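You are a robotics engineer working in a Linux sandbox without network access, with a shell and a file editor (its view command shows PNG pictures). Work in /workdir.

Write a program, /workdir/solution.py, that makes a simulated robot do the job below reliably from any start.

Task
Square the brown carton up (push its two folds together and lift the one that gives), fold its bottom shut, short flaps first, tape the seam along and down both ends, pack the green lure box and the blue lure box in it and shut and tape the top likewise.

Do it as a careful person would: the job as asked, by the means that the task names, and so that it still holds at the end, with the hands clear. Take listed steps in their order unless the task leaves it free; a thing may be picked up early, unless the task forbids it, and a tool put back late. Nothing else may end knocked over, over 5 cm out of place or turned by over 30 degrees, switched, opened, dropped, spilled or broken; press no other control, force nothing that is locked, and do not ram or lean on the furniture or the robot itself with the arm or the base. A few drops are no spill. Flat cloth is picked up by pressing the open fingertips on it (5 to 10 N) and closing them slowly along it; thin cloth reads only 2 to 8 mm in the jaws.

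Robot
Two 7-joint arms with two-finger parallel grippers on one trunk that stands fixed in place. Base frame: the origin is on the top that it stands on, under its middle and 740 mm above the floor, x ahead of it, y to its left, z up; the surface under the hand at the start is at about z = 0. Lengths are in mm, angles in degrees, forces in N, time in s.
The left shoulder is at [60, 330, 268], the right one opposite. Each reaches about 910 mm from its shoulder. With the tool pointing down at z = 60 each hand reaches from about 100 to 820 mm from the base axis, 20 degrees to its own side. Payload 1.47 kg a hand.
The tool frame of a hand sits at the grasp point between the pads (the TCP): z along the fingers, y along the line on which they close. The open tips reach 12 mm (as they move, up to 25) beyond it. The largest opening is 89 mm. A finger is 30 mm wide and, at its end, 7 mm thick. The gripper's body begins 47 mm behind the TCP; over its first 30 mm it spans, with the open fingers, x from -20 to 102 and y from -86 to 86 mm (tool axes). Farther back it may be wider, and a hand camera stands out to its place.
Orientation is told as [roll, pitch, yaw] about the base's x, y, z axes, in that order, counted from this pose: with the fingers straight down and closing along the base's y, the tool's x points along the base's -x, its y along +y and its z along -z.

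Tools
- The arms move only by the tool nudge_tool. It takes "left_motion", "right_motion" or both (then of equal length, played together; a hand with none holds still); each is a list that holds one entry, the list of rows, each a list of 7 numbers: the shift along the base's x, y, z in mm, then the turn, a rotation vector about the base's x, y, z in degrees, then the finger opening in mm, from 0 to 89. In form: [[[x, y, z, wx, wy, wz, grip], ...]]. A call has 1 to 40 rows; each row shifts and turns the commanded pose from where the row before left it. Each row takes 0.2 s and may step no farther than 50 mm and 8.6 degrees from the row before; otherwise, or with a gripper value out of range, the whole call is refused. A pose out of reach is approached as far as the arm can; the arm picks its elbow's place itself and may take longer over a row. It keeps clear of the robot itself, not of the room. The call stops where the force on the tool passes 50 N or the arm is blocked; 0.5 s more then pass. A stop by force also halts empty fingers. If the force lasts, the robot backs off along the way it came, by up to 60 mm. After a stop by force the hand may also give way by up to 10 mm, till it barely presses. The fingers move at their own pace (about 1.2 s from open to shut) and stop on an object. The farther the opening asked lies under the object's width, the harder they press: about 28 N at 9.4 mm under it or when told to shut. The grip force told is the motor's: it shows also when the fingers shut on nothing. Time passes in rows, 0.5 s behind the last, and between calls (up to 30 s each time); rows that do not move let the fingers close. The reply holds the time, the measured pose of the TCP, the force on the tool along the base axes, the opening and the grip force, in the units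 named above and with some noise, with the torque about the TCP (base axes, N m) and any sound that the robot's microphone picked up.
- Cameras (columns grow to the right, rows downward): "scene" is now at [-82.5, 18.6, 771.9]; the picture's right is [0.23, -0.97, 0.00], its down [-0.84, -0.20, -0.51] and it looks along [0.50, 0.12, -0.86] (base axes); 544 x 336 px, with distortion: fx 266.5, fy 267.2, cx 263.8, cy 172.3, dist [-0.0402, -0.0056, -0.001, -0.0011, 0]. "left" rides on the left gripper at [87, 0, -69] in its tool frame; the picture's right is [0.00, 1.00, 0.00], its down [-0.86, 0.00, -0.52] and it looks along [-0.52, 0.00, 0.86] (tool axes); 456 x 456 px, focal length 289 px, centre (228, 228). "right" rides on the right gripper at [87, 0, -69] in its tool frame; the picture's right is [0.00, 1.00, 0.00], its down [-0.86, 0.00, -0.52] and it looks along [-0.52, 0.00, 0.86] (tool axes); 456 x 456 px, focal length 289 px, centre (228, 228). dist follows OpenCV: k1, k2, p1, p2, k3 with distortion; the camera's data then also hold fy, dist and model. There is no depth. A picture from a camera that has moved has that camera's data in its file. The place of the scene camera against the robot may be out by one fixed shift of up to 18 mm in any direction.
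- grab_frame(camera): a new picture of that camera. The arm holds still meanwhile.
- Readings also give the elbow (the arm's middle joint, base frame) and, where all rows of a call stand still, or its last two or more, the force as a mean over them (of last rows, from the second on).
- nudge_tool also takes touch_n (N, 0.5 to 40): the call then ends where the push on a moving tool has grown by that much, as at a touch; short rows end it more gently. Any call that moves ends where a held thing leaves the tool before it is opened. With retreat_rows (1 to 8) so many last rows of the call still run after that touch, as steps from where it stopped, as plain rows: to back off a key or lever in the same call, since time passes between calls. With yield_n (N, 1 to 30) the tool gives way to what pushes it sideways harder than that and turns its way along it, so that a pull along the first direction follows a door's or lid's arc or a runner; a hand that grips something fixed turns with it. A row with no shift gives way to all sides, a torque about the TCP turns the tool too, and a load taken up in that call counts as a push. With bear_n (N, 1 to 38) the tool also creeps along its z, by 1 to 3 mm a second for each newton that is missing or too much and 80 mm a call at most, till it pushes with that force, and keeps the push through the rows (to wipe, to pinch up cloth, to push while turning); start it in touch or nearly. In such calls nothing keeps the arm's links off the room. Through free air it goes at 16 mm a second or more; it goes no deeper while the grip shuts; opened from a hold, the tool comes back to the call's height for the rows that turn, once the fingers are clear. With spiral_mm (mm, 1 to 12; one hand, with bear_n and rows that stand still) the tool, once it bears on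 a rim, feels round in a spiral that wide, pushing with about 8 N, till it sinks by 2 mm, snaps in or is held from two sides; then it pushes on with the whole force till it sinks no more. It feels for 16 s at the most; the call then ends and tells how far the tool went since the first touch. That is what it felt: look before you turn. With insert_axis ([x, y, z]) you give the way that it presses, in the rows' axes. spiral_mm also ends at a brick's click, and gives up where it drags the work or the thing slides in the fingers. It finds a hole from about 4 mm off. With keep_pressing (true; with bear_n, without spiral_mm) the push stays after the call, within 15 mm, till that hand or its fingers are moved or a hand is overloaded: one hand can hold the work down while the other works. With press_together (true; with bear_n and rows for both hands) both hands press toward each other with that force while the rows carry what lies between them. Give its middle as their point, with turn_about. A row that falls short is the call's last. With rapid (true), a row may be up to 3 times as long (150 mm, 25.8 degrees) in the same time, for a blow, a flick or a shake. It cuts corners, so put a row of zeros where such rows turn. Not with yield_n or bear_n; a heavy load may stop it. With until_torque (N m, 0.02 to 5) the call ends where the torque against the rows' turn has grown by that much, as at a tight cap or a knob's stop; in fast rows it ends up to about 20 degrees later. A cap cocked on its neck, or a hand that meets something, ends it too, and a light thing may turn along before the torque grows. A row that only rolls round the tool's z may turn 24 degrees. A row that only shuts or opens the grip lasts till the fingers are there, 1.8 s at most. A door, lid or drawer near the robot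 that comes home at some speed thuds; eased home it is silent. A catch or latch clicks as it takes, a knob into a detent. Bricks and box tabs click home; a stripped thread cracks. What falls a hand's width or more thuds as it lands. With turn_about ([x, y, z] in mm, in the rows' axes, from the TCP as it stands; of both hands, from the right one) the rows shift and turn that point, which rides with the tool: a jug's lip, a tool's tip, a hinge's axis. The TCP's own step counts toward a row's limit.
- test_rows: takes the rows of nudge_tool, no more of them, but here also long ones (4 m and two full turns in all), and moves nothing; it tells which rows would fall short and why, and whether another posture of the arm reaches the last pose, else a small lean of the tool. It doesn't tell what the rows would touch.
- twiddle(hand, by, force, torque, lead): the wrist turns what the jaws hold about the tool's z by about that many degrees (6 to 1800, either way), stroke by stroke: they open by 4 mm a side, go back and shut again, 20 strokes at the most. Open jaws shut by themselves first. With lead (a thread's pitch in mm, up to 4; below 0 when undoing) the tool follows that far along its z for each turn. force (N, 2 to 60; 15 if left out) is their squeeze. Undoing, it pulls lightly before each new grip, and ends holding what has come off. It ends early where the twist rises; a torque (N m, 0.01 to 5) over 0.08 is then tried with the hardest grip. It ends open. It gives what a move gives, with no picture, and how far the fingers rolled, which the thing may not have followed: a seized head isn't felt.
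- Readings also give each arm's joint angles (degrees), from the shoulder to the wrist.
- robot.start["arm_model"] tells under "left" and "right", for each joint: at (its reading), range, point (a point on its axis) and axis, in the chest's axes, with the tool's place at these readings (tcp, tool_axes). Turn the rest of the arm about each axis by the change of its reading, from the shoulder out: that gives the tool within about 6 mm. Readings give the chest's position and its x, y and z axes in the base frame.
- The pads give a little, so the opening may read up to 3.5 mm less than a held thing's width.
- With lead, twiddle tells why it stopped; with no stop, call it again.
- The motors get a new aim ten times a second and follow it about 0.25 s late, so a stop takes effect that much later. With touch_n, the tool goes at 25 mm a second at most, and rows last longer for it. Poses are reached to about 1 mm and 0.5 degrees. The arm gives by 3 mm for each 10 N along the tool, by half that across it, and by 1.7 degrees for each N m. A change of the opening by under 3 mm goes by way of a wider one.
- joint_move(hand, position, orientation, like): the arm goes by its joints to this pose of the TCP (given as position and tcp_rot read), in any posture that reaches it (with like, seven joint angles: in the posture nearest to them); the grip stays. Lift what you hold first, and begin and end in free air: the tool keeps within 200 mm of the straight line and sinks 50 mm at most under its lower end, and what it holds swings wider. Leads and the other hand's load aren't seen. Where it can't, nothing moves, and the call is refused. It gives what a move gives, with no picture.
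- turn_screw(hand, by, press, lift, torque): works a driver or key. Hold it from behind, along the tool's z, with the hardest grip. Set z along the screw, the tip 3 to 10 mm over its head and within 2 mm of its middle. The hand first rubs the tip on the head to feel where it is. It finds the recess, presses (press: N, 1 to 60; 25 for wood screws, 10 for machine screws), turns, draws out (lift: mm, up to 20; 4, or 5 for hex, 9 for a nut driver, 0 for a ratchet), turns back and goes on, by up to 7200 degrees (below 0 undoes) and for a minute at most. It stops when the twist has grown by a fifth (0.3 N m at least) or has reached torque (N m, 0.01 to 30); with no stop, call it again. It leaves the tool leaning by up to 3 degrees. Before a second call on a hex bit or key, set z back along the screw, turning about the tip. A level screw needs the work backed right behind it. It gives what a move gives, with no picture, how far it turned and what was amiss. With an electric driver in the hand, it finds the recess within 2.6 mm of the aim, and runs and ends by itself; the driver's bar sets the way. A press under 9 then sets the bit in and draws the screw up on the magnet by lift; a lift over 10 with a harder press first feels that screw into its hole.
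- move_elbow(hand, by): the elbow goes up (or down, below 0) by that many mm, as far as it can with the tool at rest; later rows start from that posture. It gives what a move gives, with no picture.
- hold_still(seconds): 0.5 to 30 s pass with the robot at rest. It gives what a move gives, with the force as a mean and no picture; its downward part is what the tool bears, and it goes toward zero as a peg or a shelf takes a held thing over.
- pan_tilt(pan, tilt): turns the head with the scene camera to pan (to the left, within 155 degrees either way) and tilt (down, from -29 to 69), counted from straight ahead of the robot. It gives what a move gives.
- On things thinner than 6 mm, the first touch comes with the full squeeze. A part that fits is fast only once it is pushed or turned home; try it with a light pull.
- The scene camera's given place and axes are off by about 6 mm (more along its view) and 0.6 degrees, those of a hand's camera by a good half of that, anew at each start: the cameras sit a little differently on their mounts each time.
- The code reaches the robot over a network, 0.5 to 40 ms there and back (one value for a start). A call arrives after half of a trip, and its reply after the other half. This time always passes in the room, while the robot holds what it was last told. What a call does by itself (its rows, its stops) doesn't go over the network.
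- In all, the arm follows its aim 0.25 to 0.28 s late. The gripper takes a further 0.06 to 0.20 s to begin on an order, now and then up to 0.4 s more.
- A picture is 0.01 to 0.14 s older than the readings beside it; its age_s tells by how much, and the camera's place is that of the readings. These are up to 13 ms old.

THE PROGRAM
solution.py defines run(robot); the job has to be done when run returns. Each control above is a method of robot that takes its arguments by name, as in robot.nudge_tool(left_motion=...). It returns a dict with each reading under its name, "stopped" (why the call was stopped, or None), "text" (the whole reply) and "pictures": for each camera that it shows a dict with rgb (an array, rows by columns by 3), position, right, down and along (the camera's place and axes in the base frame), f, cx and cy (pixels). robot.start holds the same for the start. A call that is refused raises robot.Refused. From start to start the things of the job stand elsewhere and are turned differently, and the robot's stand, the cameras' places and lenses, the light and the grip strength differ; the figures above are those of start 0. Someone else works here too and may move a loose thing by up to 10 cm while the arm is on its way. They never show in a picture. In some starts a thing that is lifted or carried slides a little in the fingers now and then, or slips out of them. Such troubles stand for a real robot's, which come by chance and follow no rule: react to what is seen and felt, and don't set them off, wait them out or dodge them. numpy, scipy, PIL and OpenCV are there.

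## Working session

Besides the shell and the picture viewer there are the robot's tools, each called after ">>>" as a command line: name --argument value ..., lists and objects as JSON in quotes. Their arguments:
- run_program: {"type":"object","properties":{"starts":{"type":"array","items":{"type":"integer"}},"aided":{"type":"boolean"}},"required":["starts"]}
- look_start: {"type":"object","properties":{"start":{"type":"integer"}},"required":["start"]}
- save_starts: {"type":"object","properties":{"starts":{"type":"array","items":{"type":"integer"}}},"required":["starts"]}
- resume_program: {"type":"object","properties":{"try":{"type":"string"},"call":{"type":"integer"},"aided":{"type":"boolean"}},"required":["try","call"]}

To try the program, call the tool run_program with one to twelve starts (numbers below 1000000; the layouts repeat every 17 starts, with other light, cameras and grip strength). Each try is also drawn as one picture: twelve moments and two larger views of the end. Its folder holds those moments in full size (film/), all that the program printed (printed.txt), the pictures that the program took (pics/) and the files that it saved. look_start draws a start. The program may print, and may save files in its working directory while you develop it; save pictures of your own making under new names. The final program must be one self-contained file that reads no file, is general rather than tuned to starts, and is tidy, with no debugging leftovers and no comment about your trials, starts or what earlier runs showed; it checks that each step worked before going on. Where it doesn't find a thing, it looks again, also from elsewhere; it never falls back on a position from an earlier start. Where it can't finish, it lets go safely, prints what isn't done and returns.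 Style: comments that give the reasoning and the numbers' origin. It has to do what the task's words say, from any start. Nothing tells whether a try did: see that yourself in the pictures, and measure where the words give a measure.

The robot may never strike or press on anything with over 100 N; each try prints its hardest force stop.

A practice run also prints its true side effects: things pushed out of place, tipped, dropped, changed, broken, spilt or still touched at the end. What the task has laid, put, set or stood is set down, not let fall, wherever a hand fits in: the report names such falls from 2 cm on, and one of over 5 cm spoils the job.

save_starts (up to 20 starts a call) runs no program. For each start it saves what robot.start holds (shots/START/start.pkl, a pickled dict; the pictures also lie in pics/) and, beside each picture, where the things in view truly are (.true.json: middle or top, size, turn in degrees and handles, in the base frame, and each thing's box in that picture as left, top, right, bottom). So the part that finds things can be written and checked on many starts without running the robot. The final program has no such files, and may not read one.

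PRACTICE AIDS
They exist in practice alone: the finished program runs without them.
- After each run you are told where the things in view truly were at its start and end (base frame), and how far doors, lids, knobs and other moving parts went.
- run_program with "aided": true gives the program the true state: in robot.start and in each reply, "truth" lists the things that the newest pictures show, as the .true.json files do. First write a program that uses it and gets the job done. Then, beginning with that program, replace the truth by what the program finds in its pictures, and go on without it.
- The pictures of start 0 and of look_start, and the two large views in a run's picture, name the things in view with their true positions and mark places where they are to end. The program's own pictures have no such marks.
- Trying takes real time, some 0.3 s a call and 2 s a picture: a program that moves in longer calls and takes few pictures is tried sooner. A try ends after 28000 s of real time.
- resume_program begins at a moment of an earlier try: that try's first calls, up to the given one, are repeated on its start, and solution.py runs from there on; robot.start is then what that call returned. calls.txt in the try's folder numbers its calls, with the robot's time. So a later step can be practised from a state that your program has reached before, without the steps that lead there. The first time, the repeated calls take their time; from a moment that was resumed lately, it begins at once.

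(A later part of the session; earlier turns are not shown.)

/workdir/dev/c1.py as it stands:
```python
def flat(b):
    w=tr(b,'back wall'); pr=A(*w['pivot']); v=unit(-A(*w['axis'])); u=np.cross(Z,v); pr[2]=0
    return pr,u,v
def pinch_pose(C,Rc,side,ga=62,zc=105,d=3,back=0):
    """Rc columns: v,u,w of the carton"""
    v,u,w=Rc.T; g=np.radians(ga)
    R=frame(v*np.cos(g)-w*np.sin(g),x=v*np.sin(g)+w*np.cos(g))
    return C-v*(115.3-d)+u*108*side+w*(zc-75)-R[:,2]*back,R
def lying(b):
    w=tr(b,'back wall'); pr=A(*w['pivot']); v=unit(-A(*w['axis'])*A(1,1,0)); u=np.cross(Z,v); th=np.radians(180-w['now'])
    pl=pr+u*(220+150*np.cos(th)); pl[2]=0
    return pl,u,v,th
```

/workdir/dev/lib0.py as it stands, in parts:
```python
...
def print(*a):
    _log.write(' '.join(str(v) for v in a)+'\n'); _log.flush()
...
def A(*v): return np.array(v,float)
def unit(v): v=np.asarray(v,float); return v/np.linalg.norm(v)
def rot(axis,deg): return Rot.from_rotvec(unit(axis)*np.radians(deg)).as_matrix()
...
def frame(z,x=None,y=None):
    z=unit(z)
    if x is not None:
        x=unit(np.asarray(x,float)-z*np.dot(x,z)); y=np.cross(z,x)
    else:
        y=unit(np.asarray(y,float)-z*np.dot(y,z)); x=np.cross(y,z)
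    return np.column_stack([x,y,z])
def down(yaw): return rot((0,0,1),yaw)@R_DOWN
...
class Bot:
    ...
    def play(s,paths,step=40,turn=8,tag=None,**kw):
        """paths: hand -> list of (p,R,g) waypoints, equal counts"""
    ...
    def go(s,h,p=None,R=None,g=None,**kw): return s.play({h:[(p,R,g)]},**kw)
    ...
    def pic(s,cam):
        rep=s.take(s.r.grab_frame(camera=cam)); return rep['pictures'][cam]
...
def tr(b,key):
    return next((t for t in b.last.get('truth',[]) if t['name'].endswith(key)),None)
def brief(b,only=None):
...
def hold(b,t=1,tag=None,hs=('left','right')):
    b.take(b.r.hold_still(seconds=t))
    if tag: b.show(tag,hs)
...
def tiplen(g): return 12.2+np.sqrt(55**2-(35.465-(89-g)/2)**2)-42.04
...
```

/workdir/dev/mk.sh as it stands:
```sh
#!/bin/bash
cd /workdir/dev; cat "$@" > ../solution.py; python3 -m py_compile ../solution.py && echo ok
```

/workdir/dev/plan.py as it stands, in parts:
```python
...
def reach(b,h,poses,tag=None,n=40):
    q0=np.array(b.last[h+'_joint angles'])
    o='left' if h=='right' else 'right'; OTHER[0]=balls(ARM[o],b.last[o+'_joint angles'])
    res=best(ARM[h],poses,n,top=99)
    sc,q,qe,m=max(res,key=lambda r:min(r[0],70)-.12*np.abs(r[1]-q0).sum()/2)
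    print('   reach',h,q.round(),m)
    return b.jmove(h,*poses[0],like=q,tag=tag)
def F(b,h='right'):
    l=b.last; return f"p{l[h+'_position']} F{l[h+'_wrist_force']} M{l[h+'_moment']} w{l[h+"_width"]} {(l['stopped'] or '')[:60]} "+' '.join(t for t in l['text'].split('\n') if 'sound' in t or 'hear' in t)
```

View /workdir/v/a.png

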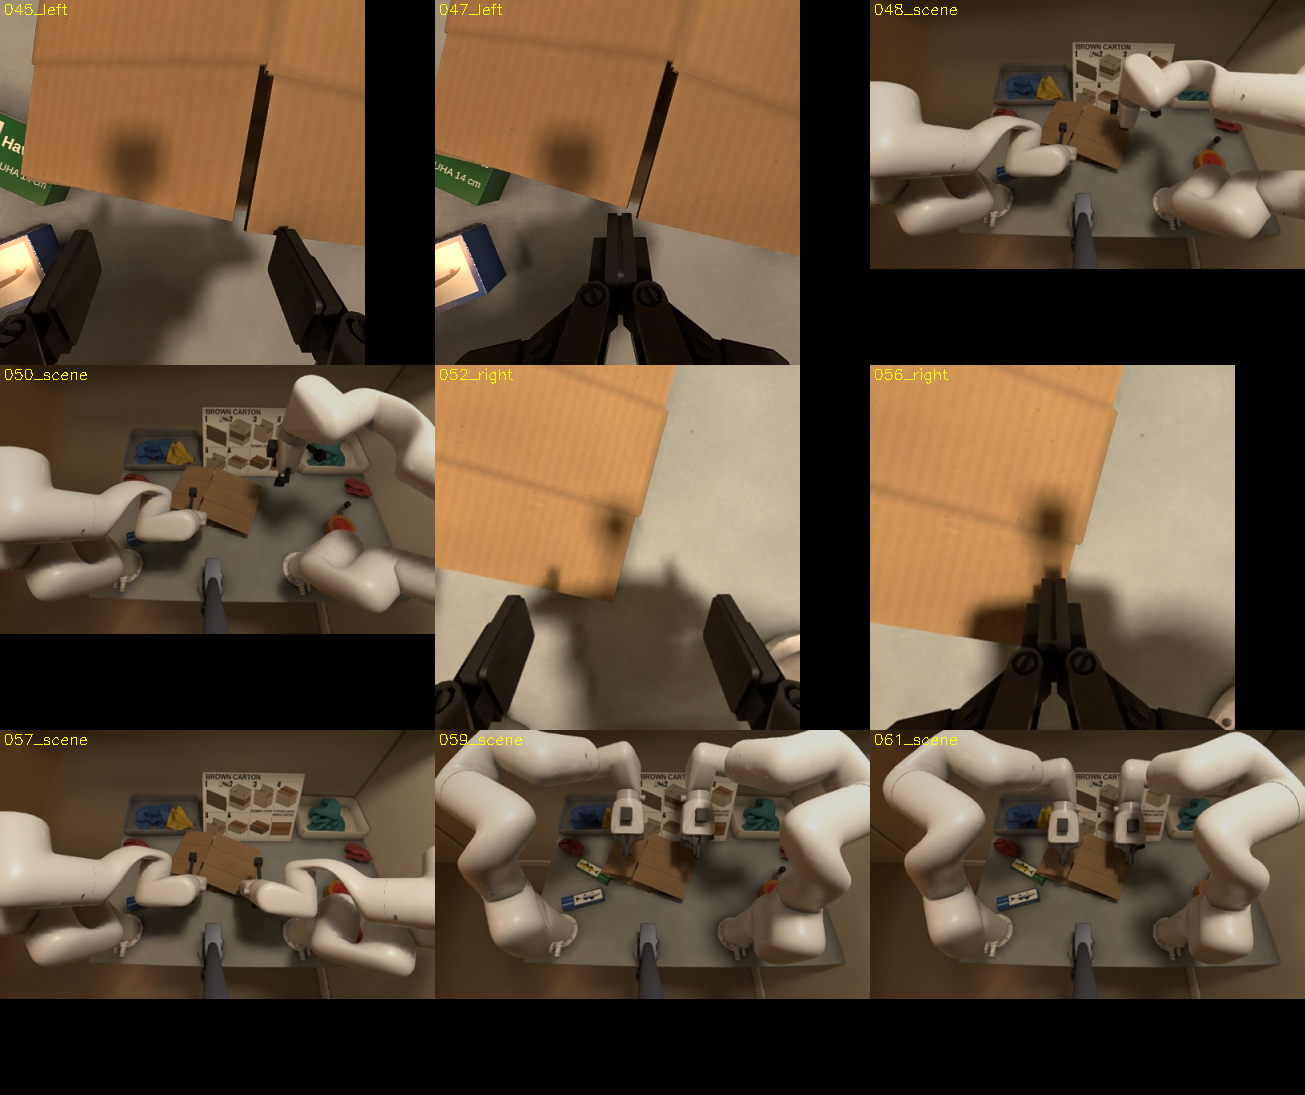

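```bash
cd /workdir/dev; sed -n 20,32p ../runs/027_start12/calls.txt; cat > e11.py <<'E'
def run(robot):
    b=Bot(robot)
    b.pic('scene');pl,u,v,th=lying(b); brief(b,'bw')
    p0=b.p['right'].copy()
    def arc(th):
        t=np.radians(th); r=np.interp(th,[80,120],[150,135]); return -u*(r*np.cos(t)+4*np.sin(t))+Z*r*np.sin(t)+u*np.interp(th,[2,6,14,30,80,110],[19,19,9,5,5,0])
    b.play({'right':[(p0+arc(t)-arc(98),None,None) for t in np.linspace(98,30,24)[1:]]})
    b.pic('scene');brief(b,'bw')
    b.play({'right':[(b.p['right']-u*30+Z*30,None,0),(b.p['right']-u*50+Z*170,None,89)],'left':[(b.p['left']+u*30+Z*30,None,0),(pl+u*60+Z*200,frame(-Z,x=u),65)]})
    b.pic('scene');pl,u,v,th=lying(b); brief(b,'bw')
    Rc=np.column_stack([v,u,Z]); C=pl-u*110+Z*75
    def lean(a,back=0,zc=105,a2=None):
        p,R=pinch_pose(C,Rc,1,zc=zc,back=back); p0,_=pinch_pose(C,Rc,1,zc=zc); h=pl-u*2+Z*2
        Q=rot(v,a); Q2=rot(v,a if a2 is None else a2)
        return h+Q@(p0-h)+Q2@(p-p0),Q2@R
    a=90-np.degrees(th); a2=min(a,32)
    p,R=lean(a,80,a2=a2)
    b.play({'left':[(p+Z*40,R,65),(*lean(a,50,a2=a2),65)]},tag='pre')
    b.pic('left');brief(b,'bw')
    b.go('left',*lean(a,a2=a2),step=15,tag='in')
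    b.pic('left');brief(b,'bw')
    b.go('left',g=0,tag='shut')
    b.pic('left');b.pic('scene');brief(b,'bw lw rw lbf bbf')
    b.play({'left':[(*lean(t),0) for t in np.linspace(a2,0,8)]},tag='up')
    b.pic('scene');brief(b,'bw lw rw lbf bbf')
    p,R=pinch_pose(C,Rc,-1,zc=95,back=80)
    b.play({'right':[(p+Z*60,R,89),(*pinch_pose(C,Rc,-1,zc=95,back=50),89)]},tag='pre')
    b.pic('right');brief(b,'bw lw rw lbf bbf')
    b.go('right',*pinch_pose(C,Rc,-1,zc=95),step=15,tag='in')
    b.go('right',g=0,tag='shut')
    b.pic('right');b.pic('scene');brief(b,'bw lw rw lbf bbf')
    C2=A(240,-40,119); path={'left':[],'right':[]}
    for t in np.linspace(0,1,16):
        Q=rot(Z,-np.degrees(np.arctan2(v[1],v[0]))*t)@rot(u,90*t); c=C+(C2-C)*t; c[2]=np.interp(t,[0,.5,1],[95,165,150])
        for h,sd,zc in(('left',1,105),('right',-1,95)): path[h].append((*pinch_pose(c,Q@Rc,sd,zc=zc),0))
    b.play(path,tag='turned')
    b.pic('scene');brief(b)
    b.play({h:[(b.p[h]-Z*45,None,None)] for h in path},step=4,touch_n=3,tag='down')
    b.pic('scene');brief(b)
E
./mk.sh lib0.py kin.py plan.py c1.py e11.py
```

```text
20 39.7 s nudge_tool
21 42.7 s nudge_tool
22 42.7 s grab_frame
23 44.5 s nudge_tool
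24 48.0 s nudge_tool
25 48.0 s grab_frame
26 78.5 s hold_still
27 80.1 s nudge_tool
28 80.1 s grab_frame
29 82.6 s nudge_tool
30 82.6 s grab_frame
31 86.7 s nudge_tool
32 86.7 s grab_frame
ok
```

>>> resume_program --try "027_start12" --call 26 --aided true

```text
start 12: the program ran to its end; ended at 108 s after 24 calls; force stops 0; side effects: order carton left bottom is still touched; order carton right bottom is still touched; picture: runs/029_start12/film.png
truly, at the start (base frame, mm): green lure box middle [311.0, 236.0, 16.0], turned -118.0 degrees; brown carton inside top [129.0, -136.0, 79.0], turned -67.0 degrees; blue lure box middle [183.0, 260.0, 16.0], turned 107.0 degrees; carton leaflet middle [584.0, -159.0, 133.0], turned -89.0 degrees; red sock middle [437.0, 363.0, 22.0]; teal t-shirt middle [626.0, -580.0, 39.0]; shirt basket middle [622.0, -576.0, 35.0], turned -90.0 degrees; yellow wiping cloth middle [581.0, 176.0, 22.0]; brown carton back top flap middle [297.0, -226.0, 11.0], turned to 0.0 degrees (shut 90.0, open 0.0); washing basket middle [622.0, 264.0, 25.0], turned -90.0 degrees; blue wiping cloth middle [624.0, 318.0, 21.0]; brown carton back wall middle [222.0, -259.0, 11.0], turned to 178.0 degrees (shut 90.0, open 0.0); red sock middle [420.0, -670.0, 24.0]; red tape gun middle [177.0, -525.0, 29.0], turned 1.0 degrees; brown carton left top flap middle [220.0, -58.0, 8.0], turned to 0.0 degrees (shut 90.0, open 0.0); brown carton front top flap middle [237.0, -89.0, 2.0], turned to 0.0 degrees (shut 90.0, open 0.0)
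truly, at the end (base frame, mm): brown carton middle [188.0, -41.0, 121.0], turned -78.0 degrees; green lure box middle [311.0, 236.0, 16.0], turned -118.0 degrees; brown carton inside top [261.0, -24.0, 161.0], turned -78.0 degrees; blue lure box middle [183.0, 260.0, 16.0], turned 107.0 degrees; brown carton right bottom flap middle [284.0, -149.0, 204.0], turned to 0.8 degrees (shut 90.0, open 0.0); brown carton left bottom flap middle [239.0, 68.0, 199.0], turned to 2.1 degrees (shut 90.0, open 0.0); brown carton right wall middle [287.0, -151.0, 126.0], turned to 77.3 degrees (shut 90.0, open 0.0); brown carton left wall middle [242.0, 68.0, 121.0], turned to 77.3 degrees (shut 90.0, open 0.0); brown carton back bottom flap middle [339.0, -41.0, 208.0], turned to -0.9 degrees (shut 90.0, open 0.0); brown carton front bottom flap middle [186.0, -39.0, 203.0], turned to 1.2 degrees (shut 90.0, open 0.0); brown carton back wall middle [341.0, -42.0, 127.0], turned to 102.7 degrees (shut 90.0, open 0.0); brown carton right top flap middle [289.0, -152.0, 49.0], turned to -0.0 degrees (shut 90.0, open 0.0); brown carton left top flap middle [245.0, 67.0, 44.0], turned to 0.3 degrees (shut 90.0, open 0.0); brown carton back top flap middle [344.0, -43.0, 45.0], turned to 0.0 degrees (shut 90.0, open 0.0); brown carton front top flap middle [191.0, -42.0, 40.0], turned to 1.4 degrees (shut 90.0, open 0.0); carton leaflet middle [584.0, -159.0, 133.0], turned -89.0 degrees
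truly, parts that move: brown carton back top flap turns from 90 (shut) to 0 (open) degrees: 0 at the start, 0 to 0 on the way, 0 at the end; brown carton back wall turns from 90 (shut) to 0 (open) degrees: 178 at the start, 74.7 to 178 on the way, 102.7 at the end; brown carton left top flap turns from 90 (shut) to 0 (open) degrees: 0 at the start, 0 to 0.4 on the way, 0.3 at the end; brown carton front top flap turns from 90 (shut) to 0 (open) degrees: 0 at the start, 0 to 1.4 on the way, 1.4 at the end; brown carton back bottom flap turns from 90 (shut) to 0 (open) degrees: 0 at the start, -3 to 0.9 on the way, -0.9 at the end; brown carton left wall turns from 90 (shut) to 0 (open) degrees: 2 at the start, 2 to 105.3 on the way, 77.3 at the end; brown carton front bottom flap turns from 90 (shut) to 0 (open) degrees: 0 at the start, 0 to 2.3 on the way, 1.2 at the end; brown carton left bottom flap turns from 90 (shut) to 0 (open) degrees: 0 at the start, 0 to 2.9 on the way, 2.1 at the end
```

```bash
cd /workdir/dev; W=400 ./pr; ./last 4 .65 '' 12; tail -3 $(ls -d /workdir/runs/* | tail -1)/calls.txt
```

```text
/workdir/runs/029_start12
      T bw:74.7@[325,-97,151]
      T bw:128.9@[328,-218,116]
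      T bw:129.7@[328,-214,119]
[pre] t=89.6 
     left [185.7, 3.5, 118.0] [-36.0, 24.1, 164.6] F [-0.2, -0.5, -0.3] M [0.03, -0.01, 0.01] w 65.1 0.0 q [60, 10, 27, 128, -34, 78, 100]
      T bw:129.7@[328,-214,119]
[in] t=91.0 
     left [208.2, 28.6, 80.3] [-35.9, 24.1, 164.6] F [-1.1, -0.3, -0.5] M [-0.01, 0.0, 0.04] w 65.1 0.1 q [58, 11, 25, 134, -38, 70, 102]
      T bw:132.0@[325,-216,115]
[shut] t=92.7 
     left [209.3, 29.9, 82.8] [-38.0, 23.8, 164.1] F [0.2, 4.2, 9.9] M [1.01, -0.01, 0.13] w 8.8 26.1 q [58, 12, 25, 133, -38, 73, 101]
      T bbf:0.9@[286,-109,117] bw:132.1@[327,-219,115] lbf:2.9@[294,53,61] lw:47.9@[332,0,116]
[up] t=94.9 
     left [206.5, 92.7, 107.6] [-1.1, 29.7, -179.1] F [0.5, 2.7, 8.8] M [0.36, 0.0, 0.05] w 3.7 24.5 q [60, -31, 16, 171, -34, 38, 102]
      T bbf:-2.7@[282,-12,189] bw:110.4@[321,-118,223] lbf:2.8@[292,96,79] lw:69.7@[328,91,155]
[pre] t=98.7 
     right [190.4, -117.6, 139.4] [0.0, 27.7, -178.2] F [0.1, -0.2, 0.2] M [-0.06, -0.01, -0.02] w 89.0 0.1 q [63, -51, 17, 176, -17, 47, 85]
      T bbf:-3.0@[282,-13,186] bw:108.7@[322,-120,218] lbf:2.7@[292,96,79] lw:71.3@[328,91,155] rw:71.3@[328,-115,68]
[in] t=100.0 
     right [214.5, -117.1, 95.2] [-0.2, 27.6, -178.3] F [0.5, -0.2, -0.7] M [0.01, 0.02, -0.02] w 89.0 0.1 q [52, -39, 21, 178, -25, 30, 88]
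[shut] t=102.2 
     right [214.8, -120.1, 94.2] [0.1, 27.8, -179.3] F [-0.2, -6.3, 1.2] M [-0.03, -0.12, -0.48] w 4.2 25.2 q [51, -39, 21, 178, -24, 30, 89]
      T bbf:-1.1@[286,-14,175] bw:101.5@[331,-121,195] lbf:1.3@[292,97,79] lw:78.6@[328,95,155] rw:78.5@[338,-119,46]
[turned] t=106.1 
     left [270.2, 66.6, 261.6] [-0.1, -60.9, 179.7] F [-1.4, 4.9, -0.3] M [0.34, 0.07, -0.07] w 3.9 25.2 q [68, 17, -42, 105, 33, 120, 20]
     right [261.7, -147.1, 262.7] [1.3, -62.4, 178.4] F [0.7, -4.1, -0.9] M [-0.35, -0.09, -0.18] w 4.3 24.6 q [62, 8, -42, 114, 23, 119, 17]
      T bbf:-0.9@[339,-41,185] btf:0.0@[342,-43,99] bw:102.8@[361,-150,145] fbf:1.2@[186,-40,180] ftf:0.1@[189,-41,94] i:-78.0@[261,-24,176] lbf:2.7@[240,69,176] ltf:0.3@[243,68,98] lw:77.2@[317,65,139] rbf:0.6@[285,-150,182] rtf:-0.0@[288,-151,103] rw:77.2@[212,-148,140]
[down] t=107.9 stopped in row 6 (left hand): the force on the tool changed by as much as was asked; the commanded pose now li
     left [270.5, 66.7, 246.3] [-0.7, -60.8, -180.0] F [-0.1, 3.9, 0.6] M [0.24, -0.01, -0.06] w 3.7 24.6 q [67, 18, -41, 106, 33, 118, 19]
     right [261.9, -147.8, 246.4] [1.7, -62.3, 177.8] F [1.1, -2.8, -0.5] M [-0.27, 0.07, -0.15] w 3.4 24.1 q [61, 9, -41, 116, 23, 117, 16]
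      T bbf:-0.9@[340,-41,170] btf:0.0@[343,-43,84] bw:102.7@[362,-150,129] fbf:1.2@[186,-40,164] ftf:1.4@[189,-41,78] i:-78.0@[261,-24,161] lbf:2.1@[241,69,161] ltf:0.3@[243,67,82] lw:77.3@[317,65,124] rbf:0.8@[285,-150,166] rtf:-0.0@[288,-152,87] rw:77.3@[212,-148,124]
48 106.1 s grab_frame
49 107.9 s nudge_tool
50 107.9 s grab_frame
```

View /workdir/v/a.png

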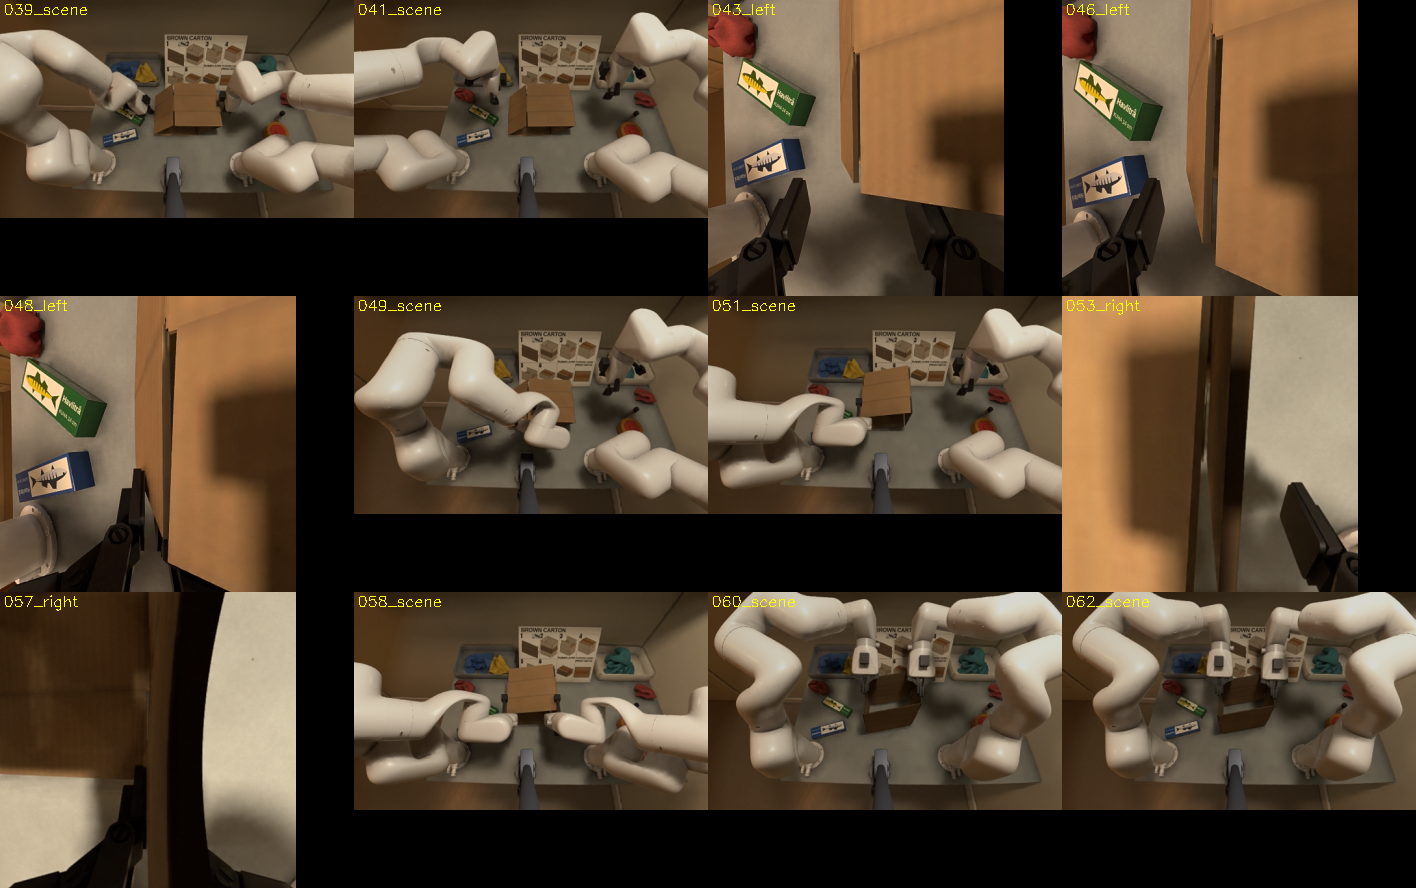

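```bash
cd /workdir/dev; sed -n 33,41p ../runs/029_start12/calls.txt; cat > e12.py <<'E'
def run(robot):
    b=Bot(robot)
    u,v=Y,X; C=A(320,-15,75)
    p0,R0=b.p['left'],b.R['left']
    b.go('left',p0+Z*40);b.pic('scene');brief(b,'bw lw lbf');print(F(b,'left'))
    C2=A(240,-40,119); 
    for T in ((0,.5),(.5,1)):
        path=[]
        for t in np.linspace(*T,8):
            Q=rot(u,90*t); c=C+(C2-C)*t; c[2]=np.interp(t,[0,.5,1],[115,200,220])
            path.append((c+Q@(p0-C),Q@R0,0))
        b.play({'left':path});b.pic('scene');brief(b,'bw lw lbf rw');print(F(b,'left'))
    hold(b,5);b.pic('scene');brief(b,'bw lw lbf rw');print(F(b,'left'))
E
./mk.sh lib0.py kin.py plan.py c1.py e12.py
```

```text
33 89.6 s grab_frame
34 91.0 s nudge_tool
35 91.0 s grab_frame
36 92.7 s nudge_tool
37 92.8 s grab_frame
38 92.8 s grab_frame
39 94.9 s nudge_tool
40 94.9 s grab_frame
41 98.7 s nudge_tool
ok
```

>>> resume_program --try "029_start12" --call 39 --aided true

```text
start 12: the program ran to its end; ended at 106 s after 8 calls; force stops 0; side effects: order carton left bottom is still touched; picture: runs/030_start12/film.png
truly, at the start (base frame, mm): green lure box middle [311.0, 236.0, 16.0], turned -118.0 degrees; brown carton inside top [129.0, -136.0, 79.0], turned -67.0 degrees; blue lure box middle [183.0, 260.0, 16.0], turned 107.0 degrees; carton leaflet middle [584.0, -159.0, 133.0], turned -89.0 degrees; red sock middle [437.0, 363.0, 22.0]; teal t-shirt middle [626.0, -580.0, 39.0]; shirt basket middle [622.0, -576.0, 35.0], turned -90.0 degrees; yellow wiping cloth middle [581.0, 176.0, 22.0]; brown carton back top flap middle [297.0, -226.0, 11.0], turned to 0.0 degrees (shut 90.0, open 0.0); washing basket middle [622.0, 264.0,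 25.0], turned -90.0 degrees; blue wiping cloth middle [624.0, 318.0, 21.0]; brown carton back wall middle [222.0, -259.0, 11.0], turned to 178.0 degrees (shut 90.0, open 0.0); red sock middle [420.0, -670.0, 24.0]; red tape gun middle [177.0, -525.0, 29.0], turned 1.0 degrees; brown carton left top flap middle [220.0, -58.0, 8.0], turned to 0.0 degrees (shut 90.0, open 0.0); brown carton front top flap middle [237.0, -89.0, 2.0], turned to 0.0 degrees (shut 90.0, open 0.0)
truly, at the end (base frame, mm): brown carton middle [206.0, -29.0, 190.0], turned -70.0 degrees; green lure box middle [311.0, 236.0, 16.0], turned -118.0 degrees; brown carton inside top [277.0, -8.0, 233.0], turned -70.0 degrees; blue lure box middle [183.0, 260.0, 16.0], turned 107.0 degrees; brown carton left bottom flap middle [242.0, 69.0, 283.0], turned to -5.8 degrees (shut 90.0, open 0.0); brown carton left wall middle [245.0, 76.0, 206.0], turned to 69.7 degrees (shut 90.0, open 0.0); brown carton front bottom flap middle [204.0, -39.0, 271.0], turned to 1.3 degrees (shut 90.0, open 0.0); brown carton back bottom flap middle [357.0, -39.0, 277.0], turned to -1.3 degrees (shut 90.0, open 0.0); brown carton right bottom flap middle [317.0, -144.0, 258.0], turned to -0.0 degrees (shut 90.0, open 0.0); brown carton back wall middle [359.0, -29.0, 196.0], turned to 110.3 degrees (shut 90.0, open 0.0); brown carton right wall middle [320.0, -134.0, 181.0], turned to 69.7 degrees (shut 90.0, open 0.0); brown carton left top flap middle [248.0, 85.0, 129.0], turned to 0.3 degrees (shut 90.0, open 0.0); brown carton front top flap middle [209.0, -18.0, 110.0], turned to 0.1 degrees (shut 90.0, open 0.0); brown carton right top flap middle [323.0, -123.0, 104.0], turned to -0.0 degrees (shut 90.0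, open 0.0); brown carton back top flap middle [362.0, -18.0, 115.0], turned to 0.0 degrees (shut 90.0, open 0.0); red tape gun middle [177.0, -525.0, 29.0], turned 1.0 degrees
truly, parts that move: brown carton back top flap turns from 90 (shut) to 0 (open) degrees: 0 at the start, 0 to 0 on the way, 0 at the end; brown carton back wall turns from 90 (shut) to 0 (open) degrees: 178 at the start, 74.7 to 178 on the way, 110.3 at the end; brown carton left top flap turns from 90 (shut) to 0 (open) degrees: 0 at the start, 0 to 0.3 on the way, 0.3 at the end; brown carton front top flap turns from 90 (shut) to 0 (open) degrees: 0 at the start, 0 to 0.1 on the way, 0.1 at the end; brown carton left wall turns from 90 (shut) to 0 (open) degrees: 105.3 at the start, 47.6 to 105.3 on the way, 69.7 at the end; brown carton right wall turns from 90 (shut) to 0 (open) degrees: 105.3 at the start, 47.5 to 105.3 on the way, 69.7 at the end; brown carton right bottom flap turns from 90 (shut) to 0 (open) degrees: -0 at the start, -0 to -0 on the way, -0 at the end; brown carton left bottom flap turns from 90 (shut) to 0 (open) degrees: 0.3 at the start, -5.8 to 2.9 on the way, -5.8 at the end
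```

```bash
cd /workdir/dev; W=400 ./pr; ./last 4 .65 '' 12; tail -3 $(ls -d /workdir/runs/* | tail -1)/calls.txt
```

```text
/workdir/runs/030_start12
      T bw:91.8@[329,-126,192] lbf:1.2@[291,97,113] lw:88.2@[329,94,189]
p[206.6, 94.2, 144.4] F[-0.1, 0.1, -0.9] M[0.08, 0.11, 0.01] w3.8  
      T bw:90.0@[352,-136,231] lbf:-3.1@[262,83,218] lw:90.0@[342,84,245] rw:90.0@[250,-134,122]
p[223.3, 80.9, 299.5] F[0.9, 0.4, -1.2] M[0.09, 0.06, 0.0] w3.8  
      T bw:110.0@[394,-133,183] lbf:-5.8@[244,70,245] lw:70.0@[320,73,208] rw:70.0@[244,-131,178]
p[274.5, 67.5, 330.0] F[0.1, -0.3, -1.1] M[0.07, -0.03, 0.02] w3.8  
      T bw:110.3@[395,-132,184] lbf:-5.8@[244,70,244] lw:69.7@[320,73,208] rw:69.7@[245,-131,179]
p[274.0, 67.6, 329.9] F[-0.9, -0.1, -1.0] M[0.08, 0.0, -0.01] w3.8  
45 100.1 s grab_frame
46 105.7 s hold_still
47 105.7 s grab_frame
```

```bash
cd /workdir/dev; cat >> c1.py <<'E'
def look(b,keys=None,cam='scene'):
    b.pic(cam)
    out=[]
    for t in b.last['truth']:
        n=t['name']
        if 'brown carton ' in n and 'now' in t:
            n=''.join(w[0] for w in n.replace('brown carton ','').split())
            if keys and n in keys.split(): out.append(f"{n}:{t['now']}"+(f"@{[int(v) for v in t['centre']]}".replace(' ','') if n.endswith('w') else ''))
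    print('      T',b.last['time_s'],' '.join(sorted(out)))
def standing(b):
    """centre, short-wall direction (near to far), long direction (right to left)"""
    f=tr(b,'brown carton'); i=tr(b,'inside'); w=tr(b,'back wall')
    C=(A(*f['centre'])+A(*w['centre']))/2; s=A(*w['centre'])-A(*f['centre']); s[2]=0
    u=-(rot(Z,f['yaw'])@X); u=u if u[1]>0 else -u
    return C,unit(s),u
E
cat > e13.py <<'E'
def run(robot):
    b=Bot(robot)
    p0,R0=b.p['left'],b.R['left']; Q=rot(X,-5.8); h=p0-Z*80
    b.go('left',h+Q@(p0-h)+A(0,-20,-60),Q@R0)
    look(b,'bw lw rw lbf')
    b.go('left',b.p['left']-Z*45,step=4,touch_n=2,tag='down');look(b,'bw lw rw lbf')
    rw=A(*tr(b,'right wall')['centre']); lw=A(*tr(b,'left wall')['centre'])
    P=rw*A(1,1,0)+Z*225; R=down(180)
    reach(b,'right',[(P+Z*90,R),(P,R),(P+A(-190,45,0),R)])
    b.go('right',P,step=20);b.go('right',g=0,tag='pinch');look(b,'bw lw rw')
    th0=np.radians(180-tr(b,'back wall')['now']); pR=b.p['right'].copy(); pL=b.p['left'].copy()
    def shear(a,c):
        path={'left':[],'right':[]}
        for t in np.radians(np.linspace(a,c,int(abs(a-c)/3)+2)[1:]):
            d=220*A(np.cos(t)-np.cos(th0),-np.sin(t)+np.sin(th0),0)
            path['right'].append((pR+d*A(.85,.5,0),None,None)); path['left'].append((pL-d*A(.15,.5,0),None,None))
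        b.play(path); print(c,F(b,'left'),F(b));look(b,'bw')
    shear(np.degrees(th0),100);shear(100,130);hold(b,20);print(F(b));shear(130,90)
    b.play({h:[(None,None,50)] for h in b.p});look(b,'bw lw rw lbf rbf')
    b.play({'right':[(b.p['right']+Z*100,None,None)],'left':[(b.p['left']+A(30,0,100),None,None)]});look(b,'bw lw rw lbf rbf')
    hold(b,10);look(b,'bw')
E
./mk.sh lib0.py kin.py plan.py c1.py e13.py
```

```text
ok
```

>>> resume_program --try "030_start12" --call 47 --aided true

```text
start 12: the program ran to its end; ended at 158 s after 21 calls; force stops 0; side effects: none; picture: runs/031_start12/film.png
truly, at the start (base frame, mm): green lure box middle [311.0, 236.0, 16.0], turned -118.0 degrees; brown carton inside top [129.0, -136.0, 79.0], turned -67.0 degrees; blue lure box middle [183.0, 260.0, 16.0], turned 107.0 degrees; carton leaflet middle [584.0, -159.0, 133.0], turned -89.0 degrees; red sock middle [437.0, 363.0, 22.0]; teal t-shirt middle [626.0, -580.0, 39.0]; shirt basket middle [622.0, -576.0, 35.0], turned -90.0 degrees; yellow wiping cloth middle [581.0, 176.0, 22.0]; brown carton back top flap middle [297.0, -226.0, 11.0], turned to 0.0 degrees (shut 90.0, open 0.0); washing basket middle [622.0, 264.0, 25.0], turned -90.0 degrees; blue wiping cloth middle [624.0, 318.0, 21.0]; brown carton back wall middle [222.0, -259.0, 11.0], turned to 178.0 degrees (shut 90.0, open 0.0); red sock middle [420.0, -670.0, 24.0]; red tape gun middle [177.0, -525.0, 29.0], turned 1.0 degrees; brown carton left top flap middle [220.0, -58.0, 8.0], turned to 0.0 degrees (shut 90.0, open 0.0); brown carton front top flap middle [237.0, -89.0, 2.0], turned to 0.0 degrees (shut 90.0, open 0.0)
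truly, at the end (base frame, mm): brown carton middle [180.0, -54.0, 119.0], turned -90.0 degrees; green lure box middle [311.0, 236.0, 16.0], turned -118.0 degrees; brown carton inside top [257.0, -53.0, 156.0], turned -90.0 degrees; blue lure box middle [183.0, 260.0, 16.0], turned 107.0 degrees; brown carton right bottom flap middle [257.0, -166.0, 196.0], turned to -0.2 degrees (shut 90.0, open 0.0); brown carton left bottom flap middle [256.0, 59.0, 196.0], turned to -1.3 degrees (shut 90.0, open 0.0); brown carton front bottom flap middle [181.0, -54.0, 200.0], turned to 1.3 degrees (shut 90.0, open 0.0); brown carton back bottom flap middle [334.0, -55.0, 200.0], turned to -1.2 degrees (shut 90.0, open 0.0); brown carton right wall middle [257.0, -166.0, 119.0], turned to 89.3 degrees (shut 90.0, open 0.0); brown carton left wall middle [256.0, 58.0, 119.0], turned to 89.3 degrees (shut 90.0, open 0.0); brown carton back wall middle [334.0, -55.0, 119.0], turned to 90.7 degrees (shut 90.0, open 0.0); brown carton right top flap middle [257.0, -166.0, 42.0], turned to -0.0 degrees (shut 90.0, open 0.0); brown carton left top flap middle [256.0, 57.0, 42.0], turned to 0.3 degrees (shut 90.0, open 0.0); brown carton front top flap middle [180.0, -54.0, 38.0], turned to 0.6 degrees (shut 90.0, open 0.0); brown carton back top flap middle [333.0, -55.0, 38.0], turned to 0.1 degrees (shut 90.0, open 0.0); carton leaflet middle [584.0, -159.0, 133.0], turned -89.0 degrees
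truly, parts that move: brown carton back top flap turns from 90 (shut) to 0 (open) degrees: 0 at the start, 0 to 0.1 on the way, 0.1 at the end; brown carton back wall turns from 90 (shut) to 0 (open) degrees: 178 at the start, 50.5 to 178 on the way, 90.7 at the end; brown carton left top flap turns from 90 (shut) to 0 (open) degrees: 0 at the start, 0 to 0.3 on the way, 0.3 at the end; brown carton front top flap turns from 90 (shut) to 0 (open) degrees: 0 at the start, 0 to 1.3 on the way, 0.6 at the end; brown carton left bottom flap turns from 90 (shut) to 0 (open) degrees: 2.7 at the start, -5.9 to 2.7 on the way, -1.3 at the end; brown carton left wall turns from 90 (shut) to 0 (open) degrees: 67.6 at the start, 67.4 to 129.5 on the way, 89.3 at the end; brown carton front bottom flap turns from 90 (shut) to 0 (open) degrees: 1.4 at the start, 1.3 to 1.4 on the way, 1.3 at the end; brown carton back bottom flap turns from 90 (shut) to 0 (open) degrees: -2.1 at the start, -2.1 to -1.2 on the way, -1.2 at the end
```

```bash
cd /workdir/dev; W=400 ./pr; ./last 4 .65 '' 8; tail -3 $(ls -d /workdir/runs/* | tail -1)/calls.txt
```

```text
/workdir/runs/031_start12
      T 106.6 bw:111.6@[360,-52,146] lbf:-5.9 lw:68.4@[243,52,146] rw:68.4@[323,-157,142]
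[down] t=108.9 stopped in row 9 (left hand): the force on the tool changed by as much as was asked; the commanded pose now li
     left [273.4, 56.4, 244.8] [9.3, -60.5, 171.3] F [-0.2, -0.9, 0.2] M [0.07, 0.06, 0.02] w 3.5 24.2 q [66, 19, -40, 105, 35, 117, 16]
      T 108.9 bw:112.6@[361,-53,123] lbf:-4.7 lw:67.4@[243,51,121] rw:67.4@[326,-157,121]
   reach right [ 44. -32.  -8. 132.  -5.  80.  38.] {'lim': 24, 'clr': 57, 'why': 'other', 'err': 0.0, 'jump': 5}
[pinch] t=115.6 
     right [324.7, -157.9, 225.2] [0.0, 0.0, 179.8] F [-0.4, 1.1, 0.5] M [0.12, -0.02, -0.1] w 3.6 24.1 q [41, -30, -7, 145, -3, 65, 36]
      T 115.6 bw:112.4@[361,-53,123] lw:67.6@[243,50,121] rw:67.6@[326,-157,121]
100 p[291.2, 62.9, 244.5] F[0.8, -0.1, 0.2] M[0.0, 0.09, 0.0] w3.5   p[221.7, -163.6, 224.8] F[0.8, 0.6, -0.2] M[0.05, 0.07, -0.11] w3.6  
      T 118.3 bw:80.4@[318,-54,122]
130 p[306.8, 38.7, 245.2] F[-1.1, -1.1, -1.3] M[-0.02, -0.02, 0.01] w3.5   p[134.3, -140.4, 225.4] F[1.7, 1.2, -0.2] M[0.06, 0.01, -0.15] w3.6  
      T 121.1 bw:50.5@[282,-57,123]
p[134.5, -140.5, 225.4] F[1.6, 1.4, 0.1] M[0.1, -0.05, -0.13] w3.6  
90 p[286.5, 64.5, 244.6] F[0.2, -1.0, 0.0] M[-0.02, 0.0, 0.07] w3.5   p[254.0, -166.3, 225.1] F[0.2, -0.3, -0.4] M[0.09, -0.04, -0.06] w3.6  
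      T 145.0 bw:89.9@[332,-54,122]
      T 146.6 bw:90.7@[334,-55,119] lbf:-1.3 lw:89.3@[256,58,119] rbf:-0.2 rw:89.3@[257,-166,119]
      T 147.7 bw:90.7@[334,-55,119] lbf:-1.3 lw:89.3@[256,58,119] rbf:-0.2 rw:89.3@[257,-166,119]
      T 158.3 bw:90.7@[334,-55,119]
66 147.8 s grab_frame
67 158.3 s hold_still
68 158.3 s grab_frame
```

View /workdir/v/a.png

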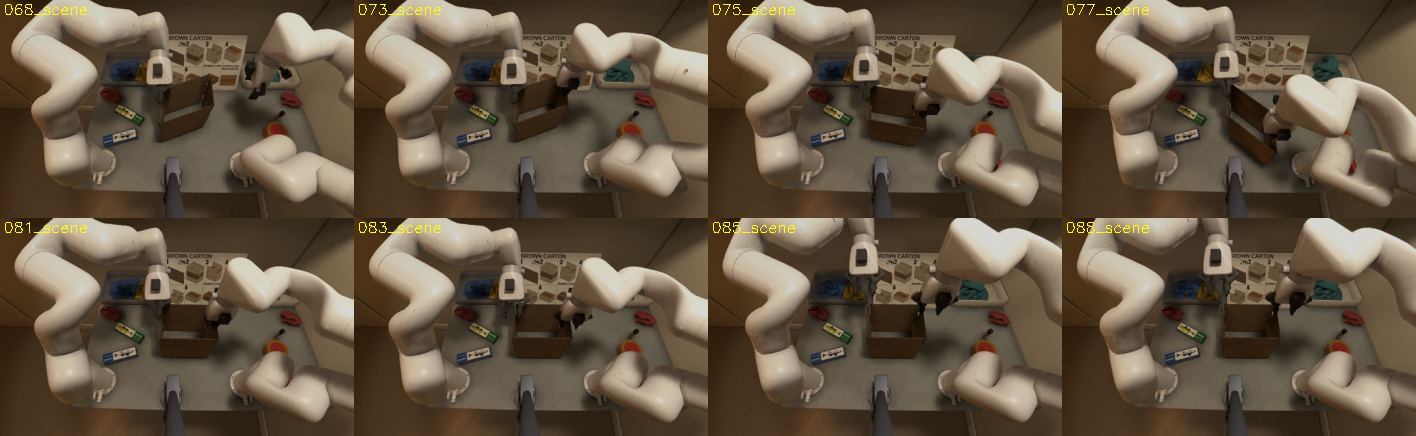

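```bash
cd /workdir/dev; cat >> c1.py <<'E'
def press_pose(H,n,R,phi,r,g=0):
    """tool pose whose fingertip just touches the outside of a flap hinged at H, folded phi toward n"""
    f=np.radians(phi); d=Z*np.cos(f)+n*np.sin(f); o=Z*np.sin(f)-n*np.cos(f)
    cs=np.array([R@A(x,y,tiplen(g)) for x in(-15,15) for y in(-7-g/2,7+g/2)])
    k=cs@o; w=np.exp(-(k-k.min())/3); c=w@cs/w.sum()
    p=H+d*r-c; return p+o*(2-((p+cs-H)@o).min()),R
E
cat > e14.py <<'E'
def run(robot):
    b=Bot(robot); b.pic('scene'); C,s,u=standing(b); print(C,s,u)
    Hh={h:C+u*112*sd+Z*39.3 for h,sd in(('left',1),('right',-1))}; N={'left':-u,'right':u}
    R={h:rot(np.cross(Z,N[h]),-12)@frame(-Z,x=-N[h]) for h in N}
    P=lambda h,f,r=52:press_pose(Hh[h],N[h],R[h],f,r)
    b.play({h:[(b.p[h]+A(0,0,30)-N[h]*50,None,0)] for h in N})
    for h in N:
        p,Rr=P(h,0); reach(b,h,[(p-N[h]*30+Z*80,Rr),(p,Rr),P(h,130)],tag=h)
    b.play({h:[(P(h,0)[0]-N[h]*15,None,0),(*P(h,0),0)] for h in N})
    def to(a,c,lk=1):
        b.play({h:[(*P(h,f),0) for f in np.linspace(a,c,int(abs(a-c)/6)+2)[1:]] for h in N})
        if lk: hold(b,1); print(c,b.last['left_wrist_force'],b.last['right_wrist_force']); look(b,'lbf rbf bw fbf bbf')
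    to(0,10);to(10,20);to(20,40);to(40,0);to(0,60);to(60,90);to(90,20);to(20,110);to(110,130);to(130,50);to(50,130,0);hold(b,20);to(130,131);to(131,60)
    hold(b,20);look(b,'lbf rbf')
E
./mk.sh lib0.py kin.py plan.py c1.py e14.py
```

```text
ok
```

>>> resume_program --try "031_start12" --call 68 --aided true

```text
start 12: the program ran to its end; ended at 255 s after 45 calls; force stops 0; side effects: none; picture: runs/032_start12/film.png
truly, at the start (base frame, mm): green lure box middle [311.0, 236.0, 16.0], turned -118.0 degrees; brown carton inside top [129.0, -136.0, 79.0], turned -67.0 degrees; blue lure box middle [183.0, 260.0, 16.0], turned 107.0 degrees; carton leaflet middle [584.0, -159.0, 133.0], turned -89.0 degrees; red sock middle [437.0, 363.0, 22.0]; teal t-shirt middle [626.0, -580.0, 39.0]; shirt basket middle [622.0, -576.0, 35.0], turned -90.0 degrees; yellow wiping cloth middle [581.0, 176.0, 22.0]; brown carton back top flap middle [297.0, -226.0, 11.0], turned to 0.0 degrees (shut 90.0, open 0.0); washing basket middle [622.0, 264.0, 25.0], turned -90.0 degrees; blue wiping cloth middle [624.0, 318.0, 21.0]; brown carton back wall middle [222.0, -259.0, 11.0], turned to 178.0 degrees (shut 90.0, open 0.0); red sock middle [420.0, -670.0, 24.0]; red tape gun middle [177.0, -525.0, 29.0], turned 1.0 degrees; brown carton left top flap middle [220.0, -58.0, 8.0], turned to 0.0 degrees (shut 90.0, open 0.0); brown carton front top flap middle [237.0, -89.0, 2.0], turned to 0.0 degrees (shut 90.0, open 0.0)
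truly, at the end (base frame, mm): brown carton middle [179.0, -52.0, 119.0], turned -90.0 degrees; green lure box middle [311.0, 236.0, 16.0], turned -118.0 degrees; brown carton inside top [255.0, -52.0, 156.0], turned -90.0 degrees; blue lure box middle [183.0, 260.0, 16.0], turned 107.0 degrees; brown carton right bottom flap middle [257.0, -129.0, 166.0], turned to 77.9 degrees (shut 90.0, open 0.0); brown carton left bottom flap middle [254.0, 20.0, 166.0], turned to 78.3 degrees (shut 90.0, open 0.0); brown carton left wall middle [255.0, 57.0, 119.0], turned to 87.9 degrees (shut 90.0, open 0.0); brown carton right wall middle [256.0, -166.0, 119.0], turned to 87.9 degrees (shut 90.0, open 0.0); brown carton back bottom flap middle [333.0, -57.0, 200.0], turned to -1.2 degrees (shut 90.0, open 0.0); brown carton front bottom flap middle [179.0, -52.0, 200.0], turned to 1.2 degrees (shut 90.0, open 0.0); brown carton back wall middle [332.0, -57.0, 119.0], turned to 92.1 degrees (shut 90.0, open 0.0); brown carton left top flap middle [255.0, 57.0, 42.0], turned to 0.3 degrees (shut 90.0, open 0.0); brown carton right top flap middle [255.0, -166.0, 42.0], turned to -0.0 degrees (shut 90.0, open 0.0); brown carton back top flap middle [332.0, -57.0, 38.0], turned to 0.8 degrees (shut 90.0, open 0.0); brown carton front top flap middle [179.0, -52.0, 38.0], turned to 0.8 degrees (shut 90.0, open 0.0); carton leaflet middle [584.0, -159.0, 133.0], turned -89.0 degrees
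truly, parts that move: brown carton back top flap turns from 90 (shut) to 0 (open) degrees: 0 at the start, 0 to 1 on the way, 0.8 at the end; brown carton back wall turns from 90 (shut) to 0 (open) degrees: 178 at the start, 50.5 to 178 on the way, 92.1 at the end; brown carton left top flap turns from 90 (shut) to 0 (open) degrees: 0 at the start, 0 to 0.3 on the way, 0.3 at the end; brown carton front top flap turns from 90 (shut) to 0 (open) degrees: 0 at the start, 0 to 1.3 on the way, 0.8 at the end; brown carton left bottom flap turns from 90 (shut) to 0 (open) degrees: -5.8 at the start, -5.9 to 130.2 on the way, 78.3 at the end; brown carton left wall turns from 90 (shut) to 0 (open) degrees: 69.7 at the start, 67.4 to 129.5 on the way, 87.9 at the end; brown carton front bottom flap turns from 90 (shut) to 0 (open) degrees: 1.3 at the start, 1.2 to 1.3 on the way, 1.2 at the end; brown carton back bottom flap turns from 90 (shut) to 0 (open) degrees: -1.3 at the start, -1.3 to -1.2 on the way, -1.2 at the end
```

```bash
cd /workdir/dev; W=400 ./pr; ./last 4 .65 '' 8; tail -3 $(ls -d /workdir/runs/* | tail -1)/calls.txt
```

```text
/workdir/runs/032_start12
[257. -54. 119.] [ 1. -0.  0.] [-0.  1. -0.]
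   reach left [ 45. -44.  -2. 142.   7.  74. 131.] {'lim': 28, 'clr': 137, 'why': 'basket', 'err': 0.1, 'jump': 6}
[left] t=163.4 
     left [256.8, 110.1, 310.9] [-0.2, -11.9, -89.8] F [-0.2, 0.2, -1.1] M [0.03, -0.02, -0.01] w 0.0 21.8 q [44, -44, -2, 142, 7, 73, 131]
   reach right [ -9. -58.  15. 145.  24.  92.  90.] {'lim': 19, 'clr': 94, 'why': 'base', 'err': 0.1, 'jump': 5}
[right] t=165.7 
     right [257.0, -217.4, 311.0] [0.2, -12.0, 89.9] F [0.2, -0.4, 0.1] M [-0.02, 0.01, 0.04] w 0.3 21.8 q [-8, -58, 14, 145, 24, 92, 90]
10 [0.5, 2.9, 0.7] [-0.4, -3.3, -0.3]
      T 169.5 bbf:-1.2 bw:91.1@[334,-55,119] fbf:1.3 lbf:8.6 rbf:8.5
20 [0.1, 4.6, 0.7] [-0.1, -4.7, 1.4]
      T 172.0 bbf:-1.2 bw:91.2@[334,-56,119] fbf:1.3 lbf:17.6 rbf:18.3
40 [0.2, 4.5, 0.6] [0.2, -4.7, 1.2]
      T 174.8 bbf:-1.2 bw:91.0@[334,-56,119] fbf:1.3 lbf:38.5 rbf:38.0
0 [0.1, -1.0, -0.5] [0.1, 0.2, -0.3]
      T 178.3 bbf:-1.2 bw:91.2@[333,-56,119] fbf:1.3 lbf:17.8 rbf:17.4
60 [0.0, 2.9, 1.7] [-1.1, -4.2, 1.9]
      T 182.6 bbf:-1.2 bw:91.2@[333,-56,119] fbf:1.2 lbf:58.0 rbf:57.8
90 [0.3, 2.0, 3.5] [0.8, -2.2, 4.3]
      T 185.9 bbf:-1.2 bw:91.2@[333,-56,119] fbf:1.2 lbf:86.9 rbf:86.5
20 [0.1, -0.1, -0.8] [0.1, 0.2, -0.2]
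      T 190.4 bbf:-1.2 bw:91.2@[333,-56,119] fbf:1.2 lbf:45.8 rbf:45.8
110 [-0.5, -0.4, 2.8] [-0.8, -0.9, 3.1]
      T 195.7 bbf:-1.2 bw:91.4@[332,-56,119] fbf:1.2 lbf:107.1 rbf:107.5
130 [-1.9, -2.9, 2.5] [0.2, 2.7, 1.2]
      T 198.5 bbf:-1.2 bw:91.6@[332,-56,119] fbf:1.2 lbf:127.5 rbf:128.1
50 [-0.3, 1.1, -0.1] [-0.1, -0.9, 0.4]
      T 203.4 bbf:-1.2 bw:91.7@[332,-56,119] fbf:1.2 lbf:69.6 rbf:70.0
131 [-0.1, -2.3, 1.0] [-0.5, 2.1, 1.2]
      T 229.5 bbf:-1.2 bw:92.1@[332,-57,119] fbf:1.2 lbf:130.2 rbf:129.5
60 [0.5, 0.7, 0.1] [0.1, 0.1, 0.2]
      T 234.0 bbf:-1.2 bw:92.1@[332,-57,119] fbf:1.2 lbf:78.3 rbf:77.9
      T 254.6 lbf:78.3 rbf:77.9
111 234.0 s grab_frame
112 254.6 s hold_still
113 254.6 s grab_frame
```

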